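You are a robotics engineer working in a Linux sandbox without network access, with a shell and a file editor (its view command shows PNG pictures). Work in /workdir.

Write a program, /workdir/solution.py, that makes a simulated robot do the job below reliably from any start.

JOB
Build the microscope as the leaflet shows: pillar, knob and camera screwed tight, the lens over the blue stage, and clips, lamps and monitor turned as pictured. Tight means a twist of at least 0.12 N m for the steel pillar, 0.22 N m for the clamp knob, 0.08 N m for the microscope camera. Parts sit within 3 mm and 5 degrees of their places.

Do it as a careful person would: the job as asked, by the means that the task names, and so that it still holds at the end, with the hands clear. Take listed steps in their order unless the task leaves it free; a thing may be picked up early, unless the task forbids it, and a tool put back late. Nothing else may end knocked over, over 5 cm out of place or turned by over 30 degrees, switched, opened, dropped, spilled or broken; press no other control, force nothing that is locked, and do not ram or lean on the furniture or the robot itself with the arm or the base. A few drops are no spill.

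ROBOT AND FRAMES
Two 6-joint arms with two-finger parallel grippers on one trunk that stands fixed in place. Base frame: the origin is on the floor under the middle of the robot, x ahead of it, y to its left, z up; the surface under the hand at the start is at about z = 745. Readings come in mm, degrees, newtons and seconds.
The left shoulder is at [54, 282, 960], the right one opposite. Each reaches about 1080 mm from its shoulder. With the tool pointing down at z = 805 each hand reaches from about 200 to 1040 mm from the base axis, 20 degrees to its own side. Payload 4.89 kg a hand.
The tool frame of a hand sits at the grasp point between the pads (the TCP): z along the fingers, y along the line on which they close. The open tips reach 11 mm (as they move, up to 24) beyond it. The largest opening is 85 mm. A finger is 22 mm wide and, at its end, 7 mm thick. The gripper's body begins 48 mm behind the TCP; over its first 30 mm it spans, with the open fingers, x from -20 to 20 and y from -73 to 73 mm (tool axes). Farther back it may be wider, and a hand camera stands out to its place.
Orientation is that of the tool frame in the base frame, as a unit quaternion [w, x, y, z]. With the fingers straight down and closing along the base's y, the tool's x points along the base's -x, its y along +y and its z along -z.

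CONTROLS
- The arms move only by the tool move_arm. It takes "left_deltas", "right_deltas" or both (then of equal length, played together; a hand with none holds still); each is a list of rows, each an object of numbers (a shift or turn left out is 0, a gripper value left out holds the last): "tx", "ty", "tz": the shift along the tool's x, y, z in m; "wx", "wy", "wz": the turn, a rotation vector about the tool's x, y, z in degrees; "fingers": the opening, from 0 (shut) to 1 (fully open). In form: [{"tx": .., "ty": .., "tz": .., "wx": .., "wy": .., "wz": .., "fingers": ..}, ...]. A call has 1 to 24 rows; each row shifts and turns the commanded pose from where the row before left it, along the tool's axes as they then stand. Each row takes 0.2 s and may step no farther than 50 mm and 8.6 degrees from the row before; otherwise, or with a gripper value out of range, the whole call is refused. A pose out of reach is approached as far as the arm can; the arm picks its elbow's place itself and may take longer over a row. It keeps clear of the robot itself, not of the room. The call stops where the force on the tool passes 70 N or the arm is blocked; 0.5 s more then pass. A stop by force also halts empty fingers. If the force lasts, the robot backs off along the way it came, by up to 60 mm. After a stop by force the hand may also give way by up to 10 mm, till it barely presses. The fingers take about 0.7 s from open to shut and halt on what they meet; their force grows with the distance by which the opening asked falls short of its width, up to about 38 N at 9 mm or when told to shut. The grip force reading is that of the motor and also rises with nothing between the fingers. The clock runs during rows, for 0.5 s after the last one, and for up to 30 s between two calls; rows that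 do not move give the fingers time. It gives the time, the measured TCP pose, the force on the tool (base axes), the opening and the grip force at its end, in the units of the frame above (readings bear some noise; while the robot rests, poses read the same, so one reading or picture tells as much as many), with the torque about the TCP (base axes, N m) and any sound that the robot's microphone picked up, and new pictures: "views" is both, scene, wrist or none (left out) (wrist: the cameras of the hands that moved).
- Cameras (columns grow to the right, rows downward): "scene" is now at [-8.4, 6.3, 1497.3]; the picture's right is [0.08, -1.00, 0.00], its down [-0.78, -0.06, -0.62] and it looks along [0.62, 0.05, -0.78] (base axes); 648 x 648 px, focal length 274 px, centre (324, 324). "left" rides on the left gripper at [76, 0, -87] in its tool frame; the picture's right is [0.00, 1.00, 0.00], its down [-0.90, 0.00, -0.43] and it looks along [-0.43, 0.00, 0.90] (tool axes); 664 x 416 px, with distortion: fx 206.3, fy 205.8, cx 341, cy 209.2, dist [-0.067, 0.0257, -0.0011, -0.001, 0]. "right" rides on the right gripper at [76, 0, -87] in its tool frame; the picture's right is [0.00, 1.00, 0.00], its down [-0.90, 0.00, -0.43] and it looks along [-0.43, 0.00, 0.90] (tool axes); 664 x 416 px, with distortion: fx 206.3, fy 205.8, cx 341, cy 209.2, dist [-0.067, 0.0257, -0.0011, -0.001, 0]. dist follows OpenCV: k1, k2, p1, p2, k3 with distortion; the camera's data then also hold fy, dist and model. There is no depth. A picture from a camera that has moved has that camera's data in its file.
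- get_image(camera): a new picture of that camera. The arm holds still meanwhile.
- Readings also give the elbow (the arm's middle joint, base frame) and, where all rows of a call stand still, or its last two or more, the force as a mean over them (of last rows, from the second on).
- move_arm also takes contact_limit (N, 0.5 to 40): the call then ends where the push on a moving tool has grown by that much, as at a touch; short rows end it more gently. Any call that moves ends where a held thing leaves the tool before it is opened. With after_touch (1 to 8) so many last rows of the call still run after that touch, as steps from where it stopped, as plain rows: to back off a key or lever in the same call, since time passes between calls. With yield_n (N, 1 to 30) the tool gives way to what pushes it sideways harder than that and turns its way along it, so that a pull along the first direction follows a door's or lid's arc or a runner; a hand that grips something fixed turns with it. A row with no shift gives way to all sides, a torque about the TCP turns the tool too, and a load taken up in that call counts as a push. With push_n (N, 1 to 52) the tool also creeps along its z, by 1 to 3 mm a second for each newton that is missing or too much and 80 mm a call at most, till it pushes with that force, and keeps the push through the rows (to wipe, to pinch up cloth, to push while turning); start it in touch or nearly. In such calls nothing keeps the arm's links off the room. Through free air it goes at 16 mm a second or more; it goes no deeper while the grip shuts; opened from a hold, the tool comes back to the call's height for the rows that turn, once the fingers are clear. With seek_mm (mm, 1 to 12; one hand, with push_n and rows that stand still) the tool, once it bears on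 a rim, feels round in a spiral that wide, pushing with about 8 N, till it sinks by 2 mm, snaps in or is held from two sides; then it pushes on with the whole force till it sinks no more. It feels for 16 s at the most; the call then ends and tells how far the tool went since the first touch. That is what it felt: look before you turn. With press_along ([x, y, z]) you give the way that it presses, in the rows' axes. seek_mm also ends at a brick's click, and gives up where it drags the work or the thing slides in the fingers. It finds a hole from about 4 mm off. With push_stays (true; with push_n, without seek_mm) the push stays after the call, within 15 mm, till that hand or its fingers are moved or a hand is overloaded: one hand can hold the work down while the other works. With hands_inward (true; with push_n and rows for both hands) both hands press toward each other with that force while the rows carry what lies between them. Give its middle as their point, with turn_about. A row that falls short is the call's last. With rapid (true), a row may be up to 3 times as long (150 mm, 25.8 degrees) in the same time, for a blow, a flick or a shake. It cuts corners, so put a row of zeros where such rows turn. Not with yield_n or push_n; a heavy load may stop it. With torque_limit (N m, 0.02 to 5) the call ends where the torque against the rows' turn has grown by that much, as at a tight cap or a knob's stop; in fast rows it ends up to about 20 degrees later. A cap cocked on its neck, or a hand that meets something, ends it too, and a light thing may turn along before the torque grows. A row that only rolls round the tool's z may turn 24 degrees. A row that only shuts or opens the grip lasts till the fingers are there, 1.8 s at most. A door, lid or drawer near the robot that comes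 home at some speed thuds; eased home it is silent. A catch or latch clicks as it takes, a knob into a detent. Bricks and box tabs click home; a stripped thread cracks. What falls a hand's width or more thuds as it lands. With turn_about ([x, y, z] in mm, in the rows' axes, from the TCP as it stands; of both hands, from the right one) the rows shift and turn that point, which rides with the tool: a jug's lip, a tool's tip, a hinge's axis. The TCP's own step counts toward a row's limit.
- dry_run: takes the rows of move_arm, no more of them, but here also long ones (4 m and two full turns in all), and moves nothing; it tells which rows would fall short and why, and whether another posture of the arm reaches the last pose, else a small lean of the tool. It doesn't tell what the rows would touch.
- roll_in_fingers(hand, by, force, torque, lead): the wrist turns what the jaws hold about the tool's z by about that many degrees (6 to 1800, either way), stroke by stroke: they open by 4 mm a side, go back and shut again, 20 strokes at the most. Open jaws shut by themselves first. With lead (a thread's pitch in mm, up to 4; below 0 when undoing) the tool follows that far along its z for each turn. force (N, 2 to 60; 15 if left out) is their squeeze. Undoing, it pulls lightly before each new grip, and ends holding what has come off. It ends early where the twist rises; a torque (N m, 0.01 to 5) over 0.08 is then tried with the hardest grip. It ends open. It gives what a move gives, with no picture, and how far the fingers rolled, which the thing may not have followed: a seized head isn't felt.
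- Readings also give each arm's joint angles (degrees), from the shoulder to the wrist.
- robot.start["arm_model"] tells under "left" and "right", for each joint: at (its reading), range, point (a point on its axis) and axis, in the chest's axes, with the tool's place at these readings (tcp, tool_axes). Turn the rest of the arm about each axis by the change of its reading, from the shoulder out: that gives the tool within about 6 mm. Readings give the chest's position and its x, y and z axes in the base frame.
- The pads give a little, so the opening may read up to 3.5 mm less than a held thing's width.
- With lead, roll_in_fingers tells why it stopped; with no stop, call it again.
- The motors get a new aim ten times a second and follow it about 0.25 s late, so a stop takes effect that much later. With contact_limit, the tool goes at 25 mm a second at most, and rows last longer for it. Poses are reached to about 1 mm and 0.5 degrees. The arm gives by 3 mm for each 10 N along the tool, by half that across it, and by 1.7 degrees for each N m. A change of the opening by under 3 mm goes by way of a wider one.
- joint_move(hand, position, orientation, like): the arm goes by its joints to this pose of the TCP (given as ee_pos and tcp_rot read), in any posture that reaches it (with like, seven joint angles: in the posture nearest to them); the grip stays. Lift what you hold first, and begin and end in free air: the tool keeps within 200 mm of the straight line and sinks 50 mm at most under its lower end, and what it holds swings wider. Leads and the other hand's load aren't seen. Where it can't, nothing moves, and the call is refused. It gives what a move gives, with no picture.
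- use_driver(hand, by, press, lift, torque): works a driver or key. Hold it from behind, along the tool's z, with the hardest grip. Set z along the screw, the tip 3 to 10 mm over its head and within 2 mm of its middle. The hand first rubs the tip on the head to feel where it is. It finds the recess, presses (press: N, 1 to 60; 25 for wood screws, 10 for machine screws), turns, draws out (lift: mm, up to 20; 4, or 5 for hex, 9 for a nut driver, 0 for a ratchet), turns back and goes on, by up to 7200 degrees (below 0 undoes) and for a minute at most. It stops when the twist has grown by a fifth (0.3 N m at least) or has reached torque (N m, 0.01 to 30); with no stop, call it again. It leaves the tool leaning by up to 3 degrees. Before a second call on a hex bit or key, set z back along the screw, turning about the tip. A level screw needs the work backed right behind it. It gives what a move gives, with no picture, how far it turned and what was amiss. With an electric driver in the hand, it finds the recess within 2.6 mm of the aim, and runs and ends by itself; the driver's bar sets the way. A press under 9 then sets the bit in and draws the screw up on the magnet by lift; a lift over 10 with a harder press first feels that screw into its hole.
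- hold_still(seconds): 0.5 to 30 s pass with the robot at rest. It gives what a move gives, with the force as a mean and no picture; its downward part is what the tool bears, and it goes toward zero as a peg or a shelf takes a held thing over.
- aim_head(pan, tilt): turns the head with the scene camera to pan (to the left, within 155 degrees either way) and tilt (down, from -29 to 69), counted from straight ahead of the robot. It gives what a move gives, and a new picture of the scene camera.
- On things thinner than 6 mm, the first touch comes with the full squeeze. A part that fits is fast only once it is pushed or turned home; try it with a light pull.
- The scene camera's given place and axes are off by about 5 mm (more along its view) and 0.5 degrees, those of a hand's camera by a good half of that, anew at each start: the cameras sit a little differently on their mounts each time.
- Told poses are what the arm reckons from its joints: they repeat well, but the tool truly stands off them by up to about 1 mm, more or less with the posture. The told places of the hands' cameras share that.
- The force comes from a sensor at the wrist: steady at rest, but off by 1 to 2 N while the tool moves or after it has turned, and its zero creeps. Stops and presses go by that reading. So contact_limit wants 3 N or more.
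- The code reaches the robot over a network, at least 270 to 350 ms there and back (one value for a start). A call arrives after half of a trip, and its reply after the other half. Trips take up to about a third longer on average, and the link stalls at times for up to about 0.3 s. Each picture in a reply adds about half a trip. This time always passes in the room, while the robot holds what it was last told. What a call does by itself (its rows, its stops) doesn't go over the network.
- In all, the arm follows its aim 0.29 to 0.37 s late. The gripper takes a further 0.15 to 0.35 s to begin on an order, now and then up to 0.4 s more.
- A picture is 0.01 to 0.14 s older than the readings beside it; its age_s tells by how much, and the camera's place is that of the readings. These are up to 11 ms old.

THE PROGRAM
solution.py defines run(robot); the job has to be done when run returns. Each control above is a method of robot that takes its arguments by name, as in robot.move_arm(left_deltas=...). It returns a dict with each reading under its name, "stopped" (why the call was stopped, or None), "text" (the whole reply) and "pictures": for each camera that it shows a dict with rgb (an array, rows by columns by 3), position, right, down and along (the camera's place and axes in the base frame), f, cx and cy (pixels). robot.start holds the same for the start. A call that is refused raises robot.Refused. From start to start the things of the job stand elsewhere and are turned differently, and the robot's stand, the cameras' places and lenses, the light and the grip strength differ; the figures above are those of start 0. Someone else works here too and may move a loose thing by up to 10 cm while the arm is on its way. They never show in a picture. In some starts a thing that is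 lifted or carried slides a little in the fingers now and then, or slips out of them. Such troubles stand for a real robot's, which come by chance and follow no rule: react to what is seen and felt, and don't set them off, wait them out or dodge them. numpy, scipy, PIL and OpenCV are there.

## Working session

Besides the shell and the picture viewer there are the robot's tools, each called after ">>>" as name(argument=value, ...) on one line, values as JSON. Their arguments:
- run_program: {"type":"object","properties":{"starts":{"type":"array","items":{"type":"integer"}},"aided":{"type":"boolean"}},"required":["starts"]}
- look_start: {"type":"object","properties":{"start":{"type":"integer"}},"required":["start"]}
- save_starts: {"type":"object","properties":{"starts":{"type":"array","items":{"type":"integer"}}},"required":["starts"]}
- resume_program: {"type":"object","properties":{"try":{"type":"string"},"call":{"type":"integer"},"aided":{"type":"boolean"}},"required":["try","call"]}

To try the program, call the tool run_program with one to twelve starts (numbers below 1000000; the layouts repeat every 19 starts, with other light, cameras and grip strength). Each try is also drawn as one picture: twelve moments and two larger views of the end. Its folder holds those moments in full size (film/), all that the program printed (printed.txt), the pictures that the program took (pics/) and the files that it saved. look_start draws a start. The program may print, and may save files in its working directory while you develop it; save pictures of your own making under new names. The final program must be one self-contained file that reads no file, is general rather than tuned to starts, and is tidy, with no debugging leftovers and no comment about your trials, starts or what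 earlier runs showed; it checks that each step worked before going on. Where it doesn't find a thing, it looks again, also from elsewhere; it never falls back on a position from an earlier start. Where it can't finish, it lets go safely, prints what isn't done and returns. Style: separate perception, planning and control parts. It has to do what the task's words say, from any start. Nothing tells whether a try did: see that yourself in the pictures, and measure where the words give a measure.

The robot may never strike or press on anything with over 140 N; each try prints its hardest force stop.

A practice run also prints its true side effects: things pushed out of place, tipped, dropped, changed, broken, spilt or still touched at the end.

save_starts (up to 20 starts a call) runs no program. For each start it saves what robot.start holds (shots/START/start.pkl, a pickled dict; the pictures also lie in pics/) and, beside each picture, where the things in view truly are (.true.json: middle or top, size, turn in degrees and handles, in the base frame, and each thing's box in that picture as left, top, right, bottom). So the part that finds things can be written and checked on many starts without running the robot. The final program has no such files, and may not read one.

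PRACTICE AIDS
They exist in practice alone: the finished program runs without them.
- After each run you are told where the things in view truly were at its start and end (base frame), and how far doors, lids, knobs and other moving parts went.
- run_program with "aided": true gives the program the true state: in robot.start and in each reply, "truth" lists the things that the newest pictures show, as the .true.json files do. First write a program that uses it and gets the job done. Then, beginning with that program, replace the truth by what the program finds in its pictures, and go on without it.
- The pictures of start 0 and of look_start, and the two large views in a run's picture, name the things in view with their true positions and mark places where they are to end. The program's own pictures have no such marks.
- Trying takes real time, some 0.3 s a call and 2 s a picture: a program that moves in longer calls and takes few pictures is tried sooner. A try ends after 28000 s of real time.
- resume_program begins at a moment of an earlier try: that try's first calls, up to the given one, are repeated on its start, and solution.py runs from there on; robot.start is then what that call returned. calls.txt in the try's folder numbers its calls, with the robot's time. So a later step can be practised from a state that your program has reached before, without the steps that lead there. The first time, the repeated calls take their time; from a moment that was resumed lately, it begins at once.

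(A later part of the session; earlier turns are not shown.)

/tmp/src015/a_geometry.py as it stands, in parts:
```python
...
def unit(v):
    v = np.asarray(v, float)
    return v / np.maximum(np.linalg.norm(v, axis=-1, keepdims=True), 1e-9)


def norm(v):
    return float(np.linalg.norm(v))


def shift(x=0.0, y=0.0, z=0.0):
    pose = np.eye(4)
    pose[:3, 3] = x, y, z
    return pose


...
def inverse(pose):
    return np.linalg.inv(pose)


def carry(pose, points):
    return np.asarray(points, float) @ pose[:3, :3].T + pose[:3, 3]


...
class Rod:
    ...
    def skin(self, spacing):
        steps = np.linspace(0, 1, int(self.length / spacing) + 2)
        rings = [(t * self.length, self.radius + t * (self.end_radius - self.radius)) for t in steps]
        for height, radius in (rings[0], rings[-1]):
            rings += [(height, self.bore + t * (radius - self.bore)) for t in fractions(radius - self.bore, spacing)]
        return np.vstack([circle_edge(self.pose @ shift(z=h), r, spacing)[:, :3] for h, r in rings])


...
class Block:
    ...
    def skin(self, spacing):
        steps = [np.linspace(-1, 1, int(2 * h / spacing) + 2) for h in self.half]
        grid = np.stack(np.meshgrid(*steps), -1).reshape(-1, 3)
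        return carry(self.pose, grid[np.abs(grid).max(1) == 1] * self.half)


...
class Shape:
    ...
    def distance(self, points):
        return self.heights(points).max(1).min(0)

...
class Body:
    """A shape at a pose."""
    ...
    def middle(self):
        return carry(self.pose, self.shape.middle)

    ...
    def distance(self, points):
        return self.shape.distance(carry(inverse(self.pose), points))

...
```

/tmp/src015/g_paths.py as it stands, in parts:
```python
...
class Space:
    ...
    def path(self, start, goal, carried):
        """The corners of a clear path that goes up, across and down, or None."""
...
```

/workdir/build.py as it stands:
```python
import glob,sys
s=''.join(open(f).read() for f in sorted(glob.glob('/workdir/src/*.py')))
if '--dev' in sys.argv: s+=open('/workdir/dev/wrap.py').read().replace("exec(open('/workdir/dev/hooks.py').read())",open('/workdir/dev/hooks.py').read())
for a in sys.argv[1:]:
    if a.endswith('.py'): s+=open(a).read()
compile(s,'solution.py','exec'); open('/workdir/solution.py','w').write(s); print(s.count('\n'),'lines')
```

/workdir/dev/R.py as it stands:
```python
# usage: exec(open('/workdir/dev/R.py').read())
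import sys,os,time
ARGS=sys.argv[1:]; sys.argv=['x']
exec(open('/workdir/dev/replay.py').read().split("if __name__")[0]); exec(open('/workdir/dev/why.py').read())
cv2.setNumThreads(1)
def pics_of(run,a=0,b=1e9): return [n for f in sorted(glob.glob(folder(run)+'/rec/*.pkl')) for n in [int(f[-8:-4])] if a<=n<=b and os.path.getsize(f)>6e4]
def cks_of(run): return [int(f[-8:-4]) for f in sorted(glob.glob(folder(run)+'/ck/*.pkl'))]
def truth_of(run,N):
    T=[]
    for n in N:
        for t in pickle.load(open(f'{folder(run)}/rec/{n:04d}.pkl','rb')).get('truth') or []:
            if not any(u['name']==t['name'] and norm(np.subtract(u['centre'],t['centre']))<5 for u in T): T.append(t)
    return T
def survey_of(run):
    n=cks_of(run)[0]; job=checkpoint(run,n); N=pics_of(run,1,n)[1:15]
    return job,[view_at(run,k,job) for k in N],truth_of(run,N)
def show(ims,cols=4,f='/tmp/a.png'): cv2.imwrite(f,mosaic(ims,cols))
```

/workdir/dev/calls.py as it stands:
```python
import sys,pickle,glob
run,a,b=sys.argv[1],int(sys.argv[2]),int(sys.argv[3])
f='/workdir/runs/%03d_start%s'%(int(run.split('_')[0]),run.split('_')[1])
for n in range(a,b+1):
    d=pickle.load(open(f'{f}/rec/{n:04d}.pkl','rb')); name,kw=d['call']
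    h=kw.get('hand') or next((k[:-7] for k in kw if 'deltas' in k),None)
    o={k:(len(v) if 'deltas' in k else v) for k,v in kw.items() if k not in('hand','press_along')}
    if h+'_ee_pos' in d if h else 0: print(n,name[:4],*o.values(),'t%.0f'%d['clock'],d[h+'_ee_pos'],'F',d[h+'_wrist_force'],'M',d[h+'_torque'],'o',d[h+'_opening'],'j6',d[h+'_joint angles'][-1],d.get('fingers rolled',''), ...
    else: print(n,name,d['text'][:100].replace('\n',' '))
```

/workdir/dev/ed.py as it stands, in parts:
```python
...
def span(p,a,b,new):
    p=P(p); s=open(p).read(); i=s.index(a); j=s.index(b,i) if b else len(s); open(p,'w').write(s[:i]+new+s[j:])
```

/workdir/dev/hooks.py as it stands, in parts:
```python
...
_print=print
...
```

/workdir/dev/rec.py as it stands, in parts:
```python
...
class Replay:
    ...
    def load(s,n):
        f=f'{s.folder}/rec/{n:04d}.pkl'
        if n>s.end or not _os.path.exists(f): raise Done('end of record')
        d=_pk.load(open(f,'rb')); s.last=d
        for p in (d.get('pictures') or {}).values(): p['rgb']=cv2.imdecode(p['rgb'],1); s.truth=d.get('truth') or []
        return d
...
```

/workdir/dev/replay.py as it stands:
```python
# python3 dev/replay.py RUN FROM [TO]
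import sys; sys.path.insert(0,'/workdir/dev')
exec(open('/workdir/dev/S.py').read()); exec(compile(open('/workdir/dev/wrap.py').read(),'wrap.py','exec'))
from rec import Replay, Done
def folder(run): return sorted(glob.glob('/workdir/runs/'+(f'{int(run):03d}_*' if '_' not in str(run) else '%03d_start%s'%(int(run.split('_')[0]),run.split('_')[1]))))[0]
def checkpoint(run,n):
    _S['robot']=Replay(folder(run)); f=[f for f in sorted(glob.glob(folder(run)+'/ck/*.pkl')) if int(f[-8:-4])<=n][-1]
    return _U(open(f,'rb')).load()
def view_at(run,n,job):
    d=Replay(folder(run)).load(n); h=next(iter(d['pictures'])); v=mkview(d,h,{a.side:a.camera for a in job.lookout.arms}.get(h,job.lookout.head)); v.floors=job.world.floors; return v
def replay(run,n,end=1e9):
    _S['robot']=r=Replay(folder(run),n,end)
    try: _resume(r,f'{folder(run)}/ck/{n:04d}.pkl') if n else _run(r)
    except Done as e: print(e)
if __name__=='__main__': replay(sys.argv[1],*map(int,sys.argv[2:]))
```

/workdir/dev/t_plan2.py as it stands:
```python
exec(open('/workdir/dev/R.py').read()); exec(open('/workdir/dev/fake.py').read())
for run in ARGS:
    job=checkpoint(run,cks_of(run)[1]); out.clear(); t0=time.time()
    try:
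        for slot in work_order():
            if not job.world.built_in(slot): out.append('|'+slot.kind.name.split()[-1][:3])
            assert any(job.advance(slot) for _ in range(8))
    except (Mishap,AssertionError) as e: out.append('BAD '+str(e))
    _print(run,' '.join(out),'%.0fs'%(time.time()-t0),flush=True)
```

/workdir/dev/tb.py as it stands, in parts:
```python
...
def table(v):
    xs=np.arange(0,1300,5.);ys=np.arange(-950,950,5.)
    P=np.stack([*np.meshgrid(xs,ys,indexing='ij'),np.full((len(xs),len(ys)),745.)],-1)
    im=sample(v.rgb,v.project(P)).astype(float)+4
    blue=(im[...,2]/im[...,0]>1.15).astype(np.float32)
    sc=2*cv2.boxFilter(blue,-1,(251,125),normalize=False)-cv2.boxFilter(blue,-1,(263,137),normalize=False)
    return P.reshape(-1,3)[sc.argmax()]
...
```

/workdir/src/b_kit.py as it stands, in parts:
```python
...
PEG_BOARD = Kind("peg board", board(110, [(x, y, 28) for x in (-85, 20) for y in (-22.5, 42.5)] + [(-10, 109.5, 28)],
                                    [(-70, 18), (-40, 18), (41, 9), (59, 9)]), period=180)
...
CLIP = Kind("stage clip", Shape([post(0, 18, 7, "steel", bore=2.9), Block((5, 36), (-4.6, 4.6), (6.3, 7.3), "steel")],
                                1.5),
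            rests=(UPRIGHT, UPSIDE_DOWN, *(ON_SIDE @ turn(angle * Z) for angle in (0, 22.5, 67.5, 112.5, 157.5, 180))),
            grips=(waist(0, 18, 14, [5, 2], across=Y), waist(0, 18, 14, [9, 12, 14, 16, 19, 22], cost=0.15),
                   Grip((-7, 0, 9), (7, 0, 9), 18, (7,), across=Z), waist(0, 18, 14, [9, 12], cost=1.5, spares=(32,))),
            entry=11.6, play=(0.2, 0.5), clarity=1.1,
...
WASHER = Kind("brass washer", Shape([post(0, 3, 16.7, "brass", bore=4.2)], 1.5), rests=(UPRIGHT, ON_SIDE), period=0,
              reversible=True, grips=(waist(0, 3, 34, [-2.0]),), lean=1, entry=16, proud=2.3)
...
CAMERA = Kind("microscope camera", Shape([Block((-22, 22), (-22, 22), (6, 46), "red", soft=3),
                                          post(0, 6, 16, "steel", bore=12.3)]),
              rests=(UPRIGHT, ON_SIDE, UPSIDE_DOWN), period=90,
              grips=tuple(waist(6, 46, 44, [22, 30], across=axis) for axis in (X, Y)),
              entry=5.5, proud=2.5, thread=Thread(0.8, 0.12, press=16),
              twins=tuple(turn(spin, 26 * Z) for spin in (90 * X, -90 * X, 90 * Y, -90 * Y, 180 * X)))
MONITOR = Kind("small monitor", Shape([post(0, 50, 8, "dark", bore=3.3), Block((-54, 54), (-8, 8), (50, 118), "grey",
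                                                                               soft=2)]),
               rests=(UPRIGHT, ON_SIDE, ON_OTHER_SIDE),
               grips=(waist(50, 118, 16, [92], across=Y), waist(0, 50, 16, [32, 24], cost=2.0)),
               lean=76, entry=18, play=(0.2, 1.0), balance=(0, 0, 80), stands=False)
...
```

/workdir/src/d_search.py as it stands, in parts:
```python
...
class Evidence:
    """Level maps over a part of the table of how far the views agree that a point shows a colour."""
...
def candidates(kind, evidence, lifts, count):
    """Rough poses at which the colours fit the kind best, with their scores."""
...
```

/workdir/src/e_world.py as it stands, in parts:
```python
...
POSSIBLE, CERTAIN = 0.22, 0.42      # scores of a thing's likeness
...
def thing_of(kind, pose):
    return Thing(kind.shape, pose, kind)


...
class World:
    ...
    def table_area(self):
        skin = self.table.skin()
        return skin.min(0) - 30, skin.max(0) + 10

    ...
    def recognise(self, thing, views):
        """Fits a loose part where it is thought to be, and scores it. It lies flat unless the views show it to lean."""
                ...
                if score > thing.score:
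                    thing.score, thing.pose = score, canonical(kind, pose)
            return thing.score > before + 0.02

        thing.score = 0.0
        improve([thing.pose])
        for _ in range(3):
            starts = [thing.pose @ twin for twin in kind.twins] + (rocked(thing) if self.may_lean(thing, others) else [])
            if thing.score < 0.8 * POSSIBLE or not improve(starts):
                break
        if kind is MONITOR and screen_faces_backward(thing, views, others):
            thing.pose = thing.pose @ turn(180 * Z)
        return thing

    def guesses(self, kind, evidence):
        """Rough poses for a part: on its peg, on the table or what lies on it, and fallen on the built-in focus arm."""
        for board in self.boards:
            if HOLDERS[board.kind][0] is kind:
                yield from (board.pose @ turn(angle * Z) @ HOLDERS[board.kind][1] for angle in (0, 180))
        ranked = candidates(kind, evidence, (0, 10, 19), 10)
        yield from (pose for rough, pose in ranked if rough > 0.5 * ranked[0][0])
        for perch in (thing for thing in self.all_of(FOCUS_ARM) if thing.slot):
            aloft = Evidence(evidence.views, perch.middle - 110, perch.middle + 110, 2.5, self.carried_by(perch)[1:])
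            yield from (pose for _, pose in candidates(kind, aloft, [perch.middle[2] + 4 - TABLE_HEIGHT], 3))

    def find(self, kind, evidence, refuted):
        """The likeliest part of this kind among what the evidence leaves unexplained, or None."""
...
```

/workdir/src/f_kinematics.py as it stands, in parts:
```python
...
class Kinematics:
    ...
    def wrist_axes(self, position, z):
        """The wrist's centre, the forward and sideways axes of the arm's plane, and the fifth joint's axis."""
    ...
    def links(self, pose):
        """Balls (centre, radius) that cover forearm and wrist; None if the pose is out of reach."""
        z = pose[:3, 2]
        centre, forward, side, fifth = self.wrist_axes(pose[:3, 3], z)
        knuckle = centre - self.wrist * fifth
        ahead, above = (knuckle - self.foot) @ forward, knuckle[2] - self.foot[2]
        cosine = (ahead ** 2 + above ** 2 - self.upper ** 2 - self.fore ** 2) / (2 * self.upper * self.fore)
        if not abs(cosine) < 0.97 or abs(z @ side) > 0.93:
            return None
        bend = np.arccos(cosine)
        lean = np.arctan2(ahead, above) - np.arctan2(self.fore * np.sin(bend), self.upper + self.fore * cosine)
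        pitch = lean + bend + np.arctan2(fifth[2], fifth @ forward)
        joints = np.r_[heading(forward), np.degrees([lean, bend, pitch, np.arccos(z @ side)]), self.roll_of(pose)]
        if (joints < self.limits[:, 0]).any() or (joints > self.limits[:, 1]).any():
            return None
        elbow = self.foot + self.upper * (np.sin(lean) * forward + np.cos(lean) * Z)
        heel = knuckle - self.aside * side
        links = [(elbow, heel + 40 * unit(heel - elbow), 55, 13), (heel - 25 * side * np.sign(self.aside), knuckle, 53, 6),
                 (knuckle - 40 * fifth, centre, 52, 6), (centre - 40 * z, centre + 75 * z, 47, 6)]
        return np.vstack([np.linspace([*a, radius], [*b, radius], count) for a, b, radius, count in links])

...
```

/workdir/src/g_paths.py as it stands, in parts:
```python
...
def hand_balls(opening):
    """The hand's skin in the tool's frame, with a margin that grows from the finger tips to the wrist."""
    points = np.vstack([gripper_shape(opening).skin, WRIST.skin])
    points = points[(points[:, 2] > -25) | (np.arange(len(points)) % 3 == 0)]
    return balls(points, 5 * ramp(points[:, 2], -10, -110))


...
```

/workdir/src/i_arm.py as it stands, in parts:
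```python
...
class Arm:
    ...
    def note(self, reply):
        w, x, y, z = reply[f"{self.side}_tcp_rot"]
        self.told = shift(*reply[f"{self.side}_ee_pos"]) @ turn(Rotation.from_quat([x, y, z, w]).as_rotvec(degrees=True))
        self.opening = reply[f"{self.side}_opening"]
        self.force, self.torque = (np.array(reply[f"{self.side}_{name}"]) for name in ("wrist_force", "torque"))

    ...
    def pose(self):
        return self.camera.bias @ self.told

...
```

```bash
cd /workdir && export OMP_NUM_THREADS=1 && awk '$1>=858 && $1<=875' runs/020_start84/trace.txt | grep "plan\|pinch\|touch"; cat > dev/near.py <<'E'
# python3 dev/near.py RUN A B : nearest bodies to the hand at each call
exec(open('/workdir/dev/R.py').read())
run,a,b=ARGS[0],int(ARGS[1]),int(ARGS[2])
job=checkpoint(run,a); W=job.world
for n in range(a,b+1):
    d=pickle.load(open(folder(run)+'/rec/%04d.pkl'%n,'rb')); name,kw=d['call']
    if name=='dry_run': continue
    h=kw.get('hand') or next((k[:-7] for k in kw if 'deltas' in k),None)
    arm=[x for x in job.lookout.arms if x.side==h][0]; arm.note(d)
    B=hand_balls(round(arm.opening)); P=carry(arm.pose,B[:,:3]); L=arm.kinematics.links(arm.pose)
    R=sorted((round(float(D.min()),1),t.kind.name,B[D.argmin(),:3].round().tolist()) for t in W.things for D in [t.distance(P)])[:2]
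    l=min((round(float((t.distance(L[:,:3])-L[:,3]).min())),t.kind.name) for t in W.things) if L is not None else None
    _print(n,arm.pose[:3,3].round(),'F',arm.force,'o',arm.opening,*R,'link',l)
E
python3 dev/near.py 20_84 860 874 | cut -c1-240
```

```text
 860 plan left lean30 w16 costs 0.6 0.1 0.0 open 28 28 0.8s
 869 pinch 16 16.5 [-1.   0.7 -0.5]
861 [ 597.  -75. 1005.] F [-2.2 -0.5  0.2] o 27.5 (25.1, 'microscope camera', [-11.0, -14.0, 24.0]) (26.5, 'small monitor', [8.0, 28.0, -11.0]) link (134, 'small monitor')
862 [ 577. -140.  902.] F [ 0.1 -1.1  1.7] o 27.5 (16.9, 'small monitor', [14.0, 55.0, -47.0]) (30.7, 'focus arm', [8.0, 28.0, 17.0]) link (43, 'small monitor')
863 [ 585. -125.  859.] F [ 0.6 -0.6  2.1] o 27.5 (8.3, 'small monitor', [14.0, 61.0, -60.0]) (20.6, 'spot lamp', [11.0, -14.0, 24.0]) link (26, 'small monitor')
864 [ 585. -125.  859.] F [ 0.6 -0.8  1.8] o 27.5 (8.3, 'small monitor', [14.0, 61.0, -60.0]) (20.6, 'spot lamp', [11.0, -14.0, 24.0]) link (26, 'small monitor')
865 [ 585. -123.  853.] F [ 1.  -0.4  2.1] o 27.5 (9.8, 'small monitor', [14.0, 61.0, -60.0]) (19.8, 'spot lamp', [11.0, -14.0, 24.0]) link (18, 'small monitor')
866 [ 597. -101.  807.] F [-0.4 -0.4 -0.1] o 27.5 (3.6, 'spot lamp', [2.0, -14.0, 24.0]) (10.4, 'base', [2.0, 14.0, 24.0]) link (1, 'microscope camera')
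867 [600. -96. 798.] F [0.  0.1 0.3] o 27.5 (3.2, 'spot lamp', [2.0, -14.0, 15.0]) (7.5, 'base', [-11.0, -21.0, 24.0]) link (-10, 'microscope camera')
868 [600. -96. 798.] F [-1.   0.8 -0.2] o 16.5 (-0.5, 'spot lamp', [-2.0, -8.0, 25.0]) (4.2, 'base', [-2.0, -8.0, 25.0]) link (-10, 'microscope camera')
869 [600. -96. 798.] F [-1.   0.8 -0.2] o 16.5 (-0.5, 'spot lamp', [-2.0, -8.0, 25.0]) (4.2, 'base', [-2.0, -8.0, 25.0]) link (-10, 'microscope camera')
870 [600. -96. 802.] F [-7.7  3.9 -3.7] o 16.5 (-0.9, 'spot lamp', [-2.0, -8.0, 25.0]) (3.9, 'base', [-2.0, -8.0, 25.0]) link (-10, 'microscope camera')
871 [600. -96. 802.] F [-0.1 -0.1 -0.4] o 27.5 (2.7, 'spot lamp', [2.0, -14.0, 19.0]) (10.1, 'base', [-2.0, -14.0, 24.0]) link (-9, 'microscope camera')
872 [ 581. -125.  859.] F [ 0.2  0.1 -0.7] o 27.5 (12.8, 'small monitor', [14.0, 61.0, -60.0]) (21.5, 'spot lamp', [11.0, -14.0, 24.0]) link (24, 'small monitor')
873 [ 588. -108.  956.] F [ 1.8  1.6 -3.2] o 27.5 (19.7, 'small monitor', [-14.0, 55.0, -47.0]) (29.1, 'microscope camera', [20.0, 28.0, -17.0]) link (83, 'small monitor')
874 [597. -75. 956.] F [ 2.7  1.6 -3.5] o 27.5 (15.6, 'small monitor', [-14.0, 55.0, -47.0]) (15.8, 'microscope camera', [20.0, 16.0, -16.0]) link (85, 'small monitor')
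```

```bash
cd /workdir && export OMP_NUM_THREADS=1 && cat > /tmp/t.py <<'E'
exec(open('/workdir/dev/R.py').read())
def rep(run,ck,n,kinds,dz=0):
    job=checkpoint(run,ck); W=job.world; arm=job.lookout.arms[0]; K=arm.kinematics
    d=pickle.load(open(folder(run)+'/rec/%04d.pkl'%n,'rb')); arm.note(d); pose=shift(z=dz)@arm.pose
    z=pose[:3,2]; centre,forward,side,fifth=K.wrist_axes(pose[:3,3],z); kn=centre-K.wrist*fifth; heel=kn-K.aside*side
    L=K.links(pose); fa=unit(heel-L[0,:3]); s=side*np.sign(K.aside); A=np.array([fa,s,np.cross(fa,s)])
    _print(run,n,d['left_joint angles'],'heel',heel,'fa',fa)
    for t in W.things:
        if t.kind in kinds:
            D=t.distance(L[:,:3])-L[:,3]; i=D.argmin(); S=t.skin(); p=S[np.linalg.norm(S-L[i,:3],axis=1).argmin()]
            _print('  ',t.kind.name,i,'%.0f'%D[i],'pt rel heel (along, toward knuckle, normal)',A@(p-heel),'tool',carry(inverse(pose),p))
rep('20_84',860,867,(CAMERA,MONITOR))
rep('20_63',409,472,(WASHER,PEG_BOARD))
E
python3 /tmp/t.py; python3 dev/calls.py 20_84 865 872 | cut -c1-170;  python3 dev/calls.py 20_84 1050 1057 | cut -c1-170; grep -n "blocked" runs/01*/trace.txt | cut -c1-170
```

```text
20_84 867 [42.3, 52.2, 0.0, 68.3, 113.5, 118.3, -71.1] heel [ 558.5  -32.9 1021.2] fa [ 0.6 -0.6 -0.5]
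   microscope camera 12 -10 pt rel heel (along, toward knuckle, normal) [49.3 -3.9 45.7] tool [ 110.8  -39.4 -122.4]
   small monitor 12 10 pt rel heel (along, toward knuckle, normal) [ 89.  -38.8 -18.3] tool [ 139.    35.8 -143.4]
20_63 472 [32.2, 51.8, 0.0, 133.6, 237.4, 54.4, 155.0] heel [311.5 261.  832.9] fa [-0.1  0.  -1. ]
   peg board 12 -25 pt rel heel (along, toward knuckle, normal) [69.8 -0.7 -3.4] tool [-198.5  -54.5 -287.3]
   brass washer 12 -28 pt rel heel (along, toward knuckle, normal) [66.9 -0.8 -2.4] tool [-196.2  -54.1 -289.3]
865 move 6 t3124 [584.0, -123.6, 853.2] F [1.0, -0.4, 2.1] M [-0.09, 0.21, 0.06] o 27.5 j6 -68.8  
866 move 18 5.0 t3129 [596.7, -101.2, 807.2] F [-0.4, -0.4, -0.1] M [0.05, -0.05, -0.01] o 27.5 j6 -70.7  
867 move 8 4 t3131 [599.5, -97.0, 797.7] F [0.0, 0.1, 0.3] M [-0.03, 0.01, 0.0] o 27.5 j6 -71.1  
868 move 5 t3134 [599.8, -96.8, 798.0] F [-1.0, 0.8, -0.2] M [0.03, -0.02, -0.01] o 16.5 j6 -71.1  
869 move 1 t3135 [599.8, -96.8, 798.0] F [-1.0, 0.8, -0.2] M [0.04, -0.02, 0.0] o 16.5 j6 -71.1  
870 move 2 t3136 [599.6, -96.4, 802.1] F [-7.7, 3.9, -3.7] M [0.21, 0.18, 0.08] o 16.5 j6 -74.9  
871 move 4 t3139 [599.3, -96.4, 802.5] F [-0.1, -0.1, -0.4] M [0.04, -0.03, -0.01] o 27.5 j6 -74.9  
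872 move 14 t3143 [580.5, -125.7, 858.8] F [0.2, 0.1, -0.7] M [0.04, 0.01, 0.0] o 27.5 j6 -72.0  
1050 move 6 t3746 [584.0, -122.2, 851.7] F [-4.4, -2.7, 3.5] M [0.12, -0.38, -0.16] o 28.4 j6 -69.7  
1051 move 18 5.0 t3751 [596.8, -101.2, 806.8] F [-0.1, -0.3, 0.1] M [0.04, 0.0, 0.01] o 28.4 j6 -71.7  
1052 move 8 4 t3753 [600.1, -97.8, 799.3] F [-0.1, 0.3, -0.4] M [0.0, -0.03, -0.01] o 28.4 j6 -72.2  
1053 move 5 t3756 [599.7, -97.4, 799.8] F [-2.6, 1.2, 2.2] M [0.12, 0.07, 0.02] o 16.8 j6 -72.4  
1054 move 1 t3757 [599.6, -97.4, 799.8] F [-2.4, 0.8, 3.1] M [0.13, 0.06, 0.03] o 16.8 j6 -72.4  
1055 move 2 t3759 [599.5, -97.4, 802.1] F [-6.2, 5.7, -3.9] M [0.12, 0.24, 0.07] o 16.8 j6 -74.9  
1056 move 4 t3762 [599.0, -97.3, 803.2] F [0.2, 0.4, -0.5] M [-0.02, 0.0, -0.01] o 27.5 j6 -75.0  
1057 move 14 t3766 [580.5, -124.3, 858.1] F [0.0, 0.2, -0.8] M [0.03, -0.01, -0.02] o 27.5 j6 -72.2  
runs/016_start51/trace.txt:181: 519 !! Mishap: stopped in row 6 (right hand): the arm was blocked (hand on something outside); the commanded pose is now the measured one.
```

```bash
cd /workdir && export OMP_NUM_THREADS=1 && cat > /tmp/t.py <<'E'
exec(open('/workdir/dev/R.py').read())
best={}
for d0 in sorted(glob.glob('/workdir/runs/01[569]_*')+glob.glob('/workdir/runs/020_*')):
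    run='%d_%s'%(int(d0.split('/')[-1][:3]),d0.split('start')[-1])
    if len(cks_of(run))<2: continue
    job=checkpoint(run,cks_of(run)[1]); W=job.world; T=inverse(W.table.pose)
    for f in sorted(glob.glob(d0+'/rec/*.pkl')):
        if os.path.getsize(f)>6e4: continue
        d=pickle.load(open(f,'rb'))
        if d.get('call',[0])[0]!='move_arm' or 'text' not in d: continue
        h=next(k[:-7] for k in d['call'][1] if 'deltas' in k); arm=[x for x in job.lookout.arms if x.side==h][0]; arm.note(d); K=arm.kinematics
        z=arm.pose[:3,2]; centre,forward,side,fifth=K.wrist_axes(arm.pose[:3,3],z); kn=centre-K.wrist*fifth; heel=kn-K.aside*side
        for nm,p in dict(heel=heel,knuckle=kn,centre=centre,flange=centre+100*z).items():
            q=carry(T,p)
            for w,v in (('table',q[2] if q[0]>-312 else 999),('wall',min(312-q[0],625-q[1]))):
                best.setdefault((nm,w),[]).append((round(float(v)),run,int(f[-8:-4]),'B' if 'blocked' in (d['stopped'] or '') else ''))
for k,v in best.items():
    seen={}
    for x in sorted(v): seen.setdefault(x[1],x)
    _print(k,list(seen.values())[:4])
E
python3 /tmp/t.py
```

```text
('heel', 'table') [(75, '16_51', 172, ''), (87, '20_63', 471, ''), (100, '20_94', 207, ''), (120, '15_45', 292, '')]
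('heel', 'wall') [(41, '15_44', 138, ''), (46, '15_39', 191, ''), (51, '15_41', 154, ''), (54, '20_84', 223, '')]
('knuckle', 'table') [(87, '20_63', 471, ''), (100, '20_94', 207, ''), (109, '16_49', 516, ''), (120, '15_45', 292, '')]
('knuckle', 'wall') [(99, '19_71', 124, ''), (115, '16_51', 533, ''), (117, '16_49', 503, ''), (118, '15_45', 280, '')]
('centre', 'table') [(142, '15_40', 245, ''), (143, '19_71', 122, ''), (144, '20_84', 218, ''), (156, '20_63', 264, '')]
('centre', 'wall') [(28, '16_49', 503, ''), (28, '16_51', 533, ''), (32, '15_45', 280, ''), (47, '15_38', 410, '')]
('flange', 'table') [(93, '15_40', 245, ''), (94, '19_71', 122, ''), (94, '20_84', 218, ''), (108, '20_63', 539, '')]
('flange', 'wall') [(66, '16_49', 503, ''), (72, '19_57', 509, ''), (73, '15_38', 410, ''), (77, '15_45', 301, '')]
```

```bash
cd /workdir && export OMP_NUM_THREADS=1 && cat > /tmp/e.py <<'E'
import sys; sys.path.insert(0,'/workdir/dev'); from ed import *
span('f','        links = [(elbow','        return np.vstack([np.linspace','''        links = [(elbow, heel, 78, 10), (heel, knuckle, 62, 5), (knuckle - 15 * fifth, centre, 62, 5),
                 (centre - 10 * z, centre + 60 * z, 62, 4)]
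''')
E
python3 /tmp/e.py; python3 build.py --dev; sed -i 's/    _print(run,.*/    _print(run,[o for o in out if o[:3] in ("BAD","DOW") or o[0]=="T"] if "BAD" not in out[-1] else out[-12:],"%.0fs"%(time.time()-t0),flush=True)/' dev/t_plan2.py; (python3 dev/t_plan2.py 20_63 15_38 15_39 15_40 15_41 15_42 15_43 15_44 15_45 19_69 19_73 > /tmp/o1 2>&1 & python3 dev/t_plan2.py 20_84 16_47 16_48 16_49 16_51 16_53 16_55 16_56 19_57 19_71 > /tmp/o2 2>&1; wait); cat /tmp/o1 /tmp/o2 | cut -c1-260
```

```text
2661 lines
20_63 ['DOWN98', 'T-14', 'T-150'] 25s
15_38 ['DOWN90', 'DOWN90', 'DOWN0'] 23s
15_39 ['DOWN90', 'DOWN104', 'T15', 'DOWN0'] 29s
15_40 ['DOWN90'] 24s
15_41 ['DOWN90'] 22s
15_42 ['DOWN90'] 23s
15_43 ['DOWN90', 'DOWN90'] 29s
15_44 ['DOWN98', 'T-14', 'DOWN106', 'T-30'] 33s
15_45 ['DOWN0'] 23s
19_69 ['DOWN90'] 24s
19_73 ['T-90'] 19s
Traceback (most recent call last):
  File "/workdir/dev/t_plan2.py", line 7, in <module>
    assert any(job.advance(slot) for _ in range(8))
           ~~~^^^^^^^^^^^^^^^^^^^^^^^^^^^^^^^^^^^^^
  File "/workdir/dev/t_plan2.py", line 7, in <genexpr>
    assert any(job.advance(slot) for _ in range(8))
               ~~~~~~~~~~~^^^^^^
  File "wrap.py", line 35, in g
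  File "/workdir/src/l_job.py", line 91, in advance
    self.fetch(slot)
    ~~~~~~~~~~^^^^^^
  File "/workdir/src/l_job.py", line 53, in fetch
    self.lookout.survey()
    ~~~~~~~~~~~~~~~~~~~^^
  File "wrap.py", line 35, in g
  File "/workdir/src/j_lookout.py", line 93, in survey
    world.read_overview(self.overview())
                        ~~~~~~~~~~~~~^^
  File "/workdir/src/j_lookout.py", line 83, in overview
    reply = self.robot.aim_head(pan=heading(sight), tilt=angle_between(sight, Z) - 90)
  File "/workdir/dev/rec.py", line 39, in g
    if d['call'][0]!=name or set(d['call'][1])!=set(kw): raise Done(f'diverged at {s.n-1}')
                                                         ^^^^^^^^^^^^^^^^^^^^^^^^^^^^^^^^^^
rec.Done: diverged at 1
```

```bash
cd /workdir && export OMP_NUM_THREADS=1 && awk '$1<=300' runs/020_start84/trace.txt | grep -v "track\|confirm\|none" | cut -c1-150 | awk '/ plan /{p=$0;next} p{print p;p=""} {print}' | head -42; (python3 dev/t_plan2.py 16_47 16_48 16_49 16_51 16_53 > /tmp/o1 2>&1 & python3 dev/t_plan2.py 16_55 16_56 19_57 19_71 > /tmp/o2 2>&1; wait); cat /tmp/o1 /tmp/o2 | cut -c1-260
```

```text
   2 ==  stage plate cpu1
   2 SURVEY
  18 calib [ 0.8 -1.9 0.6 -0.1 -0. 0.1] [560.6 -15.8 742.4] -96.3
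  18 calib [ 0.8 -1.9 0.6 -0.1 -0. 0.1] [560.6 -15.8 742.4] -96.3
  35 calib [-0.1 1.9 -1.9 0.1 0. 0. ] [560.1 -16.4 745. ] -96.3
  35 stock missing ['stage clip']
  43 stock missing ['stage clip']
  53 stock missing ['stage clip']
  62 stock missing ['stage clip']
  72 stock missing ['stage clip']
  77 examine  stage plate sc0.74 tilt0 err[0.2 0.6 0.1] truetilt0
  79 plan left lean0 w57 costs 0.8 0.0 0.0 open 69 69 0.4s
  88 pinch 57 58.0 [-0.2 -0.1 -0.4]
  91   in hand 0.64 [ 0.1 -0. 0. 0. 0.4 -0. ]
  93   in hand 0.63 [-0. 0.1 0. -0. 0.2 0. ]
  95 lowered 1.0 force [1.8 2.2 1.6]
 102 seated  stage plate sc0.67 tilt0 err[ 0.5 -0.  -0.3] truetilt0 off seat [ 0.6 -0.4 -0.1 0. -0. 42.7]
 102 ==  stage clip cpu120
 107 examine  stage clip sc0.62 tilt0 err[ 1.   0.2 -0.5] truetilt0 dyaw-0.6
 109 plan left lean0 w14 costs 0.1 0.0 0.0 open 26 26 0.2s
 117 pinch 14 13.9 [-0.4  0.  -0.1]
 122   in hand 0.59 [-0.3 0.1 -0. -0. 0. 1.6]
 124   in hand 0.56 [ 0.1 0. 0. -0. -0. -0.6]
 126 lowered -0.9 force [-8.2 -3.9  5.9]
 133 seated  stage clip sc0.54 tilt0 err[ 0.3  0.1 -0.3] truetilt0 dyaw-0.0 off seat [ 0.1 -0.1 -0.2 -0. 0.1 0.2]
 133 ==  stage clip cpu124
 133 SURVEY
 169 stock  stage clip sc0.37 tilt137 err[ 8.4 -1.3 -0.4] truetilt0 dyaw4.8; missing []
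 174 examine  stage clip sc0.28 tilt151 err[ 8.3  0.5 -5.1] truetilt0 dyaw-1.5
 174 stock  stage clip sc0.30 tilt90 err[-0.5  0.2  0.5] truetilt90; missing []
 179 examine  stage clip sc0.34 tilt90 err[-0.1  0.5  0.3] truetilt90
 184 examine  stage clip sc0.29 tilt90 err[0.3 0.4 0.3] truetilt90
 188 plan left lean90 w14 costs 2.0 0.2 0.0 open 46 46 9.4s
 196 pinch 14 13.6 [-0.3  0.2  0. ]
 197 set down
 200   in hand 0.36 [-0.6 -0.1 -0.3 -0.7 0.7 0. ]
 202   touch 3.1 short [ 1.   0.3 -0.2]
 204 ==  stage clip cpu212
 209 examine  stage clip sc0.31 tilt90 err[0.4 0.8 0.2] truetilt90
 211 plan left lean30 w14 costs 4.2 0.4 0.0 open 46 46 0.9s
 220 pinch 14 13.9 [0.1 0.  0. ]
 221 set down
16_47 ['DOWN0', 'DOWN90'] 24s
16_48 ['DOWN90', 'T-14'] 32s
16_49 ['DOWN90', 'DOWN0', 'DOWN0'] 23s
16_51 ['T-30', 'T-75', 'DOWN90', 'DOWN0'] 21s
16_53 ['DOWN90', 'T29', 'DOWN105'] 22s
16_55 ['T15', 'DOWN90'] 24s
16_56 ['DOWN0', 'DOWN90', 'T45'] 26s
19_57 ['DOWN90', 'DOWN100', 'DOWN90', 'DOWN0'] 27s
19_71 [] 16s
```

```bash
cd /workdir && cat src/d_*.py
```

```text
# ======================================================================================
# Perception: finding things by their colours
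# ======================================================================================

def ramp(value, zero, one):
    return np.clip((value - zero) / (one - zero), 0, 1)


def level_grid(low, high, cell, z):
    x, y = np.meshgrid(np.arange(low[0], high[0], cell), np.arange(low[1], high[1], cell), indexing="ij")
    return np.stack([x, y, np.full(x.shape, z)], -1)


def learn_table_colour(views):
    """Takes the bluer part of what a camera shows of the work area as the table."""
    points = level_grid((350, -520), (850, 520), 12, TABLE_HEIGHT).reshape(-1, 3)
    rgb = np.vstack([sample(cv2.blur(v.rgb, (3, 3)), v.project(points)[None])[0][v.sees(points)] for v in views]) + 3.0
    blueness = rgb[:, 2] / rgb[:, 0]
    views[0].camera.table_colour = np.median(rgb[blueness > 0.87 * np.percentile(blueness, 85)], axis=0)


def hull_of(view, points):
    points = points[(points - view.eye) @ view.pose[:3, 2] > 5]
    return [cv2.convexHull(view.project(points).round().astype(np.int32))] if len(points) > 2 else []


def blank_out(mask, view, bodies):
    for body in bodies:
        for skin in body.shape.skins:
            cv2.fillPoly(mask, hull_of(view, carry(body.pose, skin)), 0)
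    return mask


def floor_labels(view):
    """Numbers each pixel by the floor whose top it looks at; 0 for their sides, the hand and the room beyond."""
    labels = np.full(view.rgb.shape[:2], not view.floors, np.uint8)
    for number, floor in enumerate(view.floors, 1):
        slab = floor.shape.solids[0]
        for level, label in ((-1, 0), (1, number)):
            rim = [view.project(carry(floor.pose, slab.rim(level))).round().astype(np.int32)]
            cv2.polylines(cv2.fillPoly(labels, rim, label), rim, True, 0, 3)
    return blank_out(labels, view, view.foreground)


def background(rgb, labels):
    """The median colour round each pixel on its own floor; a chequer of black and white keeps other pixels neutral."""
    small, result = rgb[::2, ::2], rgb.copy()
    chequer = (np.indices(small.shape[:2]).sum(0) % 2 * 255).astype(np.uint8)[..., None]
    for label in range(1, labels.max() + 1):
        median = cv2.medianBlur(np.where(labels[::2, ::2, None] == label, small, chequer), 25)
        cv2.copyTo(cv2.resize(median, rgb.shape[1::-1]), np.uint8(labels == label), result)
    return result


@lru_cache(maxsize=20)
def colours_of(view):
    """For each named colour, a picture of how well each pixel matches it, from 0 to 255.

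    Steel mirrors its surroundings, so it is known only by standing out from the floor.
    """
    smooth, labels = cv2.GaussianBlur(view.rgb, (0, 0), 0.8), floor_labels(view)

    def tones(rgb):
        rgb = (rgb + np.float32(3)) / view.camera.table_colour.astype(np.float32)
        red, green, blue = cv2.split(cv2.log(rgb))
        light = cv2.log(sum(cv2.split(rgb)) / 3)
        return light, blue - red - 0.15 * light, green - (red + blue) / 2

    light, cool, tint = tones(smooth)
    light_around, cool_around, _ = tones(background(smooth, labels))
    plain = ramp(np.abs(tint), 0.2, 0.1)
    black = ramp(light, -0.75, -1.1)
    grey = np.maximum(ramp(cool, -0.8, -0.62) * ramp(cool, -0.12, -0.28), black) * plain
    striking = np.where(labels, ramp(np.hypot(light - light_around, 2 * (cool - cool_around)), 0.12, 0.35), 0.5)
    wood = ramp(np.abs(cool + 0.9), 0.3, 0.17) * plain * (1 - black)
    bare_board = wood * np.isin(labels, [n for n, floor in enumerate(view.floors, 1) if floor.kind in HOLDERS])
    maps = dict(table=ramp(np.abs(cool), 0.3, 0.15), wood=wood,
                grey=grey, white=grey * ramp(light, -0.3, 0.15), dark=grey * ramp(light, 0.45, -0.1),
                steel=striking * plain * ramp(light, -1.3, -0.7) * ramp(cool, -0.05, -0.2) * (1 - 0.7 * bare_board),
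                red=ramp(tint, -0.1, -0.25), brass=ramp(tint, 0.12, 0.25), blue=ramp(cool, 0.2, 0.38))
    return {name: (255 * match).astype(np.uint8) for name, match in maps.items()}


def unexplained(view, known):
    """A mask of the pixels that should show a bare floor."""
    return cv2.erode(blank_out(np.uint8(255) * (floor_labels(view) > 0), view, known), np.ones((3, 3), np.uint8))


class Evidence:
    """Level maps over a part of the table of how far the views agree that a point shows a colour."""

    def __init__(self, views, low, high, cell, known=()):
        self.views, self.cell, self.low = views, cell, np.array(low[:2], float)
        self.coarse = level_grid(self.low + 3.5 * cell, np.add(high[:2], 8 * cell), 8 * cell, TABLE_HEIGHT)
        self.size = 8 * np.array(self.coarse.shape[:2])
        self.masks = [unexplained(view, known) for view in views]
        self.layers, self.pictures = {}, {}

    def layer(self, colour, height):
        height = 2 * self.cell * round(height / (2 * self.cell))
        if colour not in self.pictures:
            self.pictures[colour] = [cv2.merge([colours_of(view)[colour] & mask, mask])
                                     for view, mask in zip(self.views, self.masks)]
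        if (colour, height) not in self.layers:
            points, total = self.coarse + height * Z, np.zeros((*self.size, 2), np.float32)
            for view, picture in zip(self.views, self.pictures[colour]):
                near = np.minimum(300 / np.linalg.norm(points - view.eye, axis=-1), 1.3) ** 3
                weight = np.maximum(near, 0.2 / len(self.views) ** 2) * ((points - view.eye) @ view.pose[:3, 2] > 30)
                pixels, weight = (cv2.resize(m.astype(np.float32), self.size[::-1].tolist())
                                  for m in (view.project(points), np.dstack([weight, weight])))
                total += cv2.remap(picture, pixels, None, cv2.INTER_LINEAR) * weight
            self.layers[colour, height] = (255 * (total[..., 0] + 1.5) / (total[..., 1] + 6)).astype(np.uint8)
        return self.layers[colour, height]


def laid(kind, rest):
    """The pose of a part that lies this way on the plane z = 0, with its middle over the origin."""
    return shift(*-carry(rest, kind.shape.middle)[:2], -carry(rest, kind.shape.skin)[:, 2].min()) @ rest


def thinned(rows, count):
    return rows[np.linspace(0, len(rows), min(count, len(rows)), endpoint=False).astype(int)]


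def template(kind, pose, margin):
    """Probes (colour, point, weight): points of the part that show a colour, and points beside it that don't."""
    above = carry(inverse(pose), [1, 2, 1e5])
    up, inside, beside = unit(above), [], []
    for solid in (solid for solid in kind.shape.solids if solid.colour):
        shape = Shape([solid], margin)
        points, tangents = shape.outline(above)
        out = margin * unit(np.cross(tangents, up))
        points, out = np.vstack([points, points]), np.vstack([out, -out])
        free = ~shape.hides(points + out - 300 * up, above, margin / 2) & (kind.shape.distance(points + out) > margin / 2)
        chosen = thinned(np.flatnonzero(free), int(2.2 * np.sqrt(free.sum())) + 1)
        within = (points - 0.7 * out)[chosen]
        within += margin * unit(shape.middle - within) * (shape.distance(within) > -1)[:, None]
        inside += [(solid.colour, p) for p in within]
        beside += [(solid.colour, p) for p in (points + 1.3 * out)[chosen]]
        if isinstance(solid, Rod):
            inside += [(solid.colour, solid.a + t * (solid.b - solid.a)) for t in fractions(solid.length, 14, 0)]
    return [(colour, carry(pose, point), sign / len(probes))
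            for sign, probes in ((1, inside), (-0.8, beside)) for colour, point in probes]


def candidates(kind, evidence, lifts, count):
    """Rough poses at which the colours fit the kind best, with their scores."""
    cell, found = evidence.cell, []
    for rest in kind.rests:
        pose = laid(kind, rest)
        probes = template(kind, pose, 1.6 * cell)
        border = int(max(norm(point[:2]) for _, point, _ in probes) / cell) + 2
        period = kind.period if abs(rest[2, 2]) > 0.99 else 180 if kind.reversible else 360
        yaws = np.linspace(0, period, max(1, int(np.radians(period) * min(border, 24) / 2.5)), endpoint=False)
        best, choice = np.full(evidence.size, -1, np.float32), np.zeros(evidence.size, np.int16)
        options = list(itertools.product(lifts, yaws))
        padded = lru_cache(None)(lambda colour, z: np.pad(evidence.layer(colour, z), border, constant_values=64))
        for index, (lift, yaw) in enumerate(options):
            sums = np.zeros((2, *evidence.size), np.uint16)
            cells = np.round(carry(turn(yaw * Z), [point for _, point, _ in probes]) / cell).astype(int) + border
            for (colour, point, weight), (i, j, _) in zip(probes, cells):
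                layer = padded(colour, 2 * cell * round((point[2] + lift) / (2 * cell)))
                sums[int(weight < 0)] += layer[i:i + evidence.size[0], j:j + evidence.size[1]]
            score = sums[0] * np.float32(probes[0][2] / 255) + sums[1] * np.float32(probes[-1][2] / 255)
            choice[score > best] = index
            best = np.maximum(best, score)
        peaks = np.argwhere((best == cv2.dilate(best, np.ones((5, 5), np.uint8))) & (best > 0.12))
        for peak in peaks[np.argsort(-best[tuple(peaks.T)])[:count]]:
            lift, yaw = options[choice[tuple(peak)]]
            place = shift(*(evidence.low + peak * cell), TABLE_HEIGHT + lift)
            found.append((float(best[tuple(peak)]), place @ turn(yaw * Z) @ pose))
    found.sort(key=lambda candidate: -candidate[0])
    middles = np.array([carry(pose, kind.shape.middle) for _, pose in found])
    return [found[i] for i in range(len(found))
            if (np.linalg.norm(middles[:i] - middles[i], axis=1) < kind.shape.reach).sum() < 4][:count]
```

```bash
cd /workdir && export OMP_NUM_THREADS=1 && cat > /tmp/t.py <<'E'
exec(open('/workdir/dev/R.py').read())
for run,ck in (('20_84',102),('19_65',200)):
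    job=checkpoint(run,ck); W=job.world
    W.things=[t for t in W.things if not (t.kind is CLIP and t.middle[0]<800)]
    for a,b in ((3,36),(36,54)):
        V=[view_at(run,n,job) for n in pics_of(run,a,b)]; V=[v for v in V if v.camera is not job.lookout.head]
        known=[Body(t.shape.fittings,t.pose) if t in W.floors else t for t in W.things]
        ev=Evidence(V,*W.table_area(),2.5,known)
        C=candidates(CLIP,ev,(0,10,19),30)
        _print(run,len(V),[(round(s,2),round(norm(carry(p,CLIP.shape.middle)-[542,89,765]))) for s,p in C])
        for i,(s,p) in enumerate(C):
            if norm(carry(p,CLIP.shape.middle)-[542,89,765])<30:
                t=W.recognise(thing_of(CLIP,p),V); _print('  ',i,p[:3,0],p[:3,2],'->','%.2f'%t.score,t.pose[:3,0],t.pose[:3,2],t.middle)
E
python3 /tmp/t.py | cut -c1-330
```

```text
20_84 14 [(0.69, 13), (0.63, 6), (0.62, 13), (0.61, 10), (0.6, 17), (0.58, 489), (0.57, 501), (0.53, 493), (0.53, 260), (0.52, 270), (0.51, 287), (0.51, 412), (0.48, 410), (0.47, 496), (0.46, 268), (0.46, 686), (0.46, 152), (0.45, 740), (0.44, 190), (0.44, 80), (0.44, 261), (0.43, 638), (0.43, 177), (0.43, 425), (0.43, 733), (0.
   0 [-0.3  1.   0. ] [0. 0. 1.] -> 0.19 [-0.  1.  0.] [ 0. -0.  1.] [544.8  92.7 757.6]
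   1 [-0.1 -0.4  0.9] [-1.   0.1  0. ] -> 0.16 [-0.1 -0.4  0.9] [-1.   0.3 -0. ] [551.5  85.5 765.4]
   2 [-0.3 -1.   0. ] [0. 0. 1.] -> 0.12 [-0.4 -0.9 -0. ] [-0. -0.  1.] [545.6  85.7 766.6]
   3 [0.1 1.  0. ] [ 0. -0. -1.] -> 0.16 [0.2 1.  0. ] [ 0.  0. -1.] [548.9  92.2 753.9]
   4 [ 0.4 -0.1  0.9] [-0.3 -1.   0. ] -> 0.17 [ 0.4 -0.   0.9] [-0.1 -1.  -0. ] [556.6  89.2 765.4]
20_84 8 [(0.63, 13), (0.57, 9), (0.55, 14), (0.54, 10), (0.54, 187), (0.51, 180), (0.51, 194), (0.5, 641), (0.49, 496), (0.49, 204), (0.47, 80), (0.47, 182), (0.47, 438), (0.46, 435), (0.44, 153), (0.44, 509), (0.43, 499), (0.43, 643), (0.43, 235), (0.43, 156), (0.42, 503), (0.42, 520), (0.42, 179), (0.42, 443), (0.42, 168), (0.
   0 [-0.3  1.   0. ] [0. 0. 1.] -> 0.12 [-0.5  0.9  0. ] [ 0. -0.  1.] [545.7  89.  772.9]
   1 [-0.1 -0.4  0.9] [-1.   0.1  0. ] -> 0.13 [-0.1 -0.4  0.9] [-0.9  0.4  0. ] [545.8  75.4 765.4]
   2 [-0.3 -1.   0. ] [0. 0. 1.] -> 0.13 [-0.5 -0.8 -0. ] [-0. -0.  1.] [545.1  81.1 766.6]
   3 [ 0.3 -0.3  0.9] [0.8 0.7 0. ] -> 0.10 [ 0.2 -0.3  0.9] [ 0.9  0.5 -0. ] [556.8  78.  765.4]
19_65 14 [(0.68, 13), (0.63, 14), (0.6, 8), (0.6, 8), (0.55, 502), (0.54, 493), (0.52, 271), (0.52, 267), (0.5, 288), (0.49, 489), (0.47, 272), (0.47, 497), (0.45, 682), (0.43, 237), (0.42, 158), (0.42, 424), (0.41, 409), (0.4, 638), (0.4, 80), (0.4, 188), (0.4, 434), (0.4, 680), (0.4, 626), (0.4, 438), (0.4, 155), (0.39, 237), 
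   0 [-0.3  1.   0. ] [0. 0. 1.] -> 0.22 [-0.   0.8 -0.6] [0.  0.6 0.8] [545.  92. 757.]
   1 [-0.1 -1.   0. ] [0. 0. 1.] -> 0.14 [-0.3 -0.9  0.2] [-0.2  0.2  0.9] [545.   84.8 748.6]
   2 [-0.1  1.   0. ] [ 0.  0. -1.] -> 0.14 [-0.2  1.   0. ] [-0. -0. -1.] [546.2  95.8 754. ]
   3 [-0.1 -0.4  0.9] [-1.   0.1  0. ] -> 0.12 [-0.1 -0.4  0.9] [-0.9  0.3  0. ] [553.8  91.  765.4]
19_65 9 [(0.6, 12), (0.56, 12), (0.56, 12), (0.56, 15), (0.53, 497), (0.51, 275), (0.5, 642), (0.47, 435), (0.46, 203), (0.45, 273), (0.45, 443), (0.45, 511), (0.45, 193), (0.45, 79), (0.45, 502), (0.44, 269), (0.44, 288), (0.44, 183), (0.44, 510), (0.44, 438), (0.44, 434), (0.44, 193), (0.43, 176), (0.42, 644), (0.42, 77), (0.4
   0 [-0.5  0.9  0. ] [0. 0. 1.] -> 0.12 [-0.3  0.9  0. ] [-0. -0.  1.] [544.8  88.  773.2]
   1 [-0.5  0.9  0. ] [ 0.  0. -1.] -> 0.09 [-0.4  0.9  0. ] [ 0.  0. -1.] [544.5  87.5 773.2]
   2 [-0.4  0.1  0.9] [-0.3 -1.   0. ] -> 0.17 [-0.4  0.1  0.9] [-0.4 -0.9  0. ] [543.4  83.  765.4]
   3 [-0.3 -1.   0. ] [0. 0. 1.] -> 0.17 [-0.2 -1.   0.2] [-0.3  0.2  0.9] [544.8  79.  756.4]
```

```bash
cd /workdir && export OMP_NUM_THREADS=1 && cat > /tmp/e.py <<'E'
import sys; sys.path.insert(0,'/workdir/dev'); from ed import *
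sub('d','''    return [found[i] for i in range(len(found))
            if (np.linalg.norm(middles[:i] - middles[i], axis=1) < kind.shape.reach).sum() < 4][:count]''',
'''    rivals = [(np.linalg.norm(middles[:i] - middles[i], axis=1) < kind.shape.reach).sum() for i in range(len(found))]
    return [candidate for candidate, better in zip(found, rivals) if better <= max(3, len(kind.rests))][:count]''')
sub('e','candidates(kind, evidence, (0, 10, 19), 10)','candidates(kind, evidence, (0, 10, 19), 7 + len(kind.rests))')
sub('e','thing.score < 0.8 * POSSIBLE','thing.score < 0.6 * POSSIBLE')
E
python3 /tmp/e.py; python3 build.py --dev; cat > /tmp/t.py <<'E'
exec(open('/workdir/dev/R.py').read())
for run,ck in (('20_84',102),('19_65',200)):
    job=checkpoint(run,ck); W=job.world
    W.things=[t for t in W.things if not (t.kind is CLIP and t.middle[0]<800)]
    for a,b in ((3,36),(22,44),(30,54),(40,72)):
        V=[view_at(run,n,job) for n in pics_of(run,a,b)]; V=[v for v in V if v.camera is not job.lookout.head]
        known=[Body(t.shape.fittings,t.pose) if t in W.floors else t for t in W.things]
        t0=time.time(); ev=Evidence(V,*W.table_area(),2.5,known)
        t=W.find(CLIP,ev,[])
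        _print(run,len(V),t and ('%.2f'%t.score,t.pose[:3,0],t.pose[:3,2],t.middle),'%.0fs'%(time.time()-t0))
E
python3 /tmp/t.py | cut -c1-330
```

```text
2661 lines
20_84 14 ('0.30', array([-0.4,  0. ,  0.9]), array([-0., -1.,  0.]), array([541.2,  90. , 765.4])) 18s
20_84 11 ('0.23', array([-0.1, -1. , -0.1]), array([-0.8,  0.1, -0.5]), array([544.4,  85.9, 749.7])) 27s
20_84 11 ('0.27', array([-0.2,  0.5, -0.8]), array([-0.1, -0.8, -0.5]), array([549.3,  89.1, 750.7])) 13s
20_84 14 ('0.24', array([-0.4, -0. ,  0.9]), array([ 0., -1.,  0.]), array([543.6,  89.3, 765.4])) 15s
19_65 14 ('0.31', array([-0.4,  0. ,  0.9]), array([-0., -1., -0.]), array([541.6,  88.7, 765.4])) 29s
19_65 11 ('0.28', array([-0.4,  0. ,  0.9]), array([-0., -1.,  0.]), array([541.8,  87.8, 765.5])) 29s
19_65 11 ('0.30', array([-0.4,  0. ,  0.9]), array([-0., -1.,  0.]), array([541.7,  88.2, 765.4])) 30s
19_65 13 ('0.30', array([-0.4, -0. ,  0.9]), array([ 0., -1.,  0.]), array([541.6,  87.8, 765.6])) 13s
```

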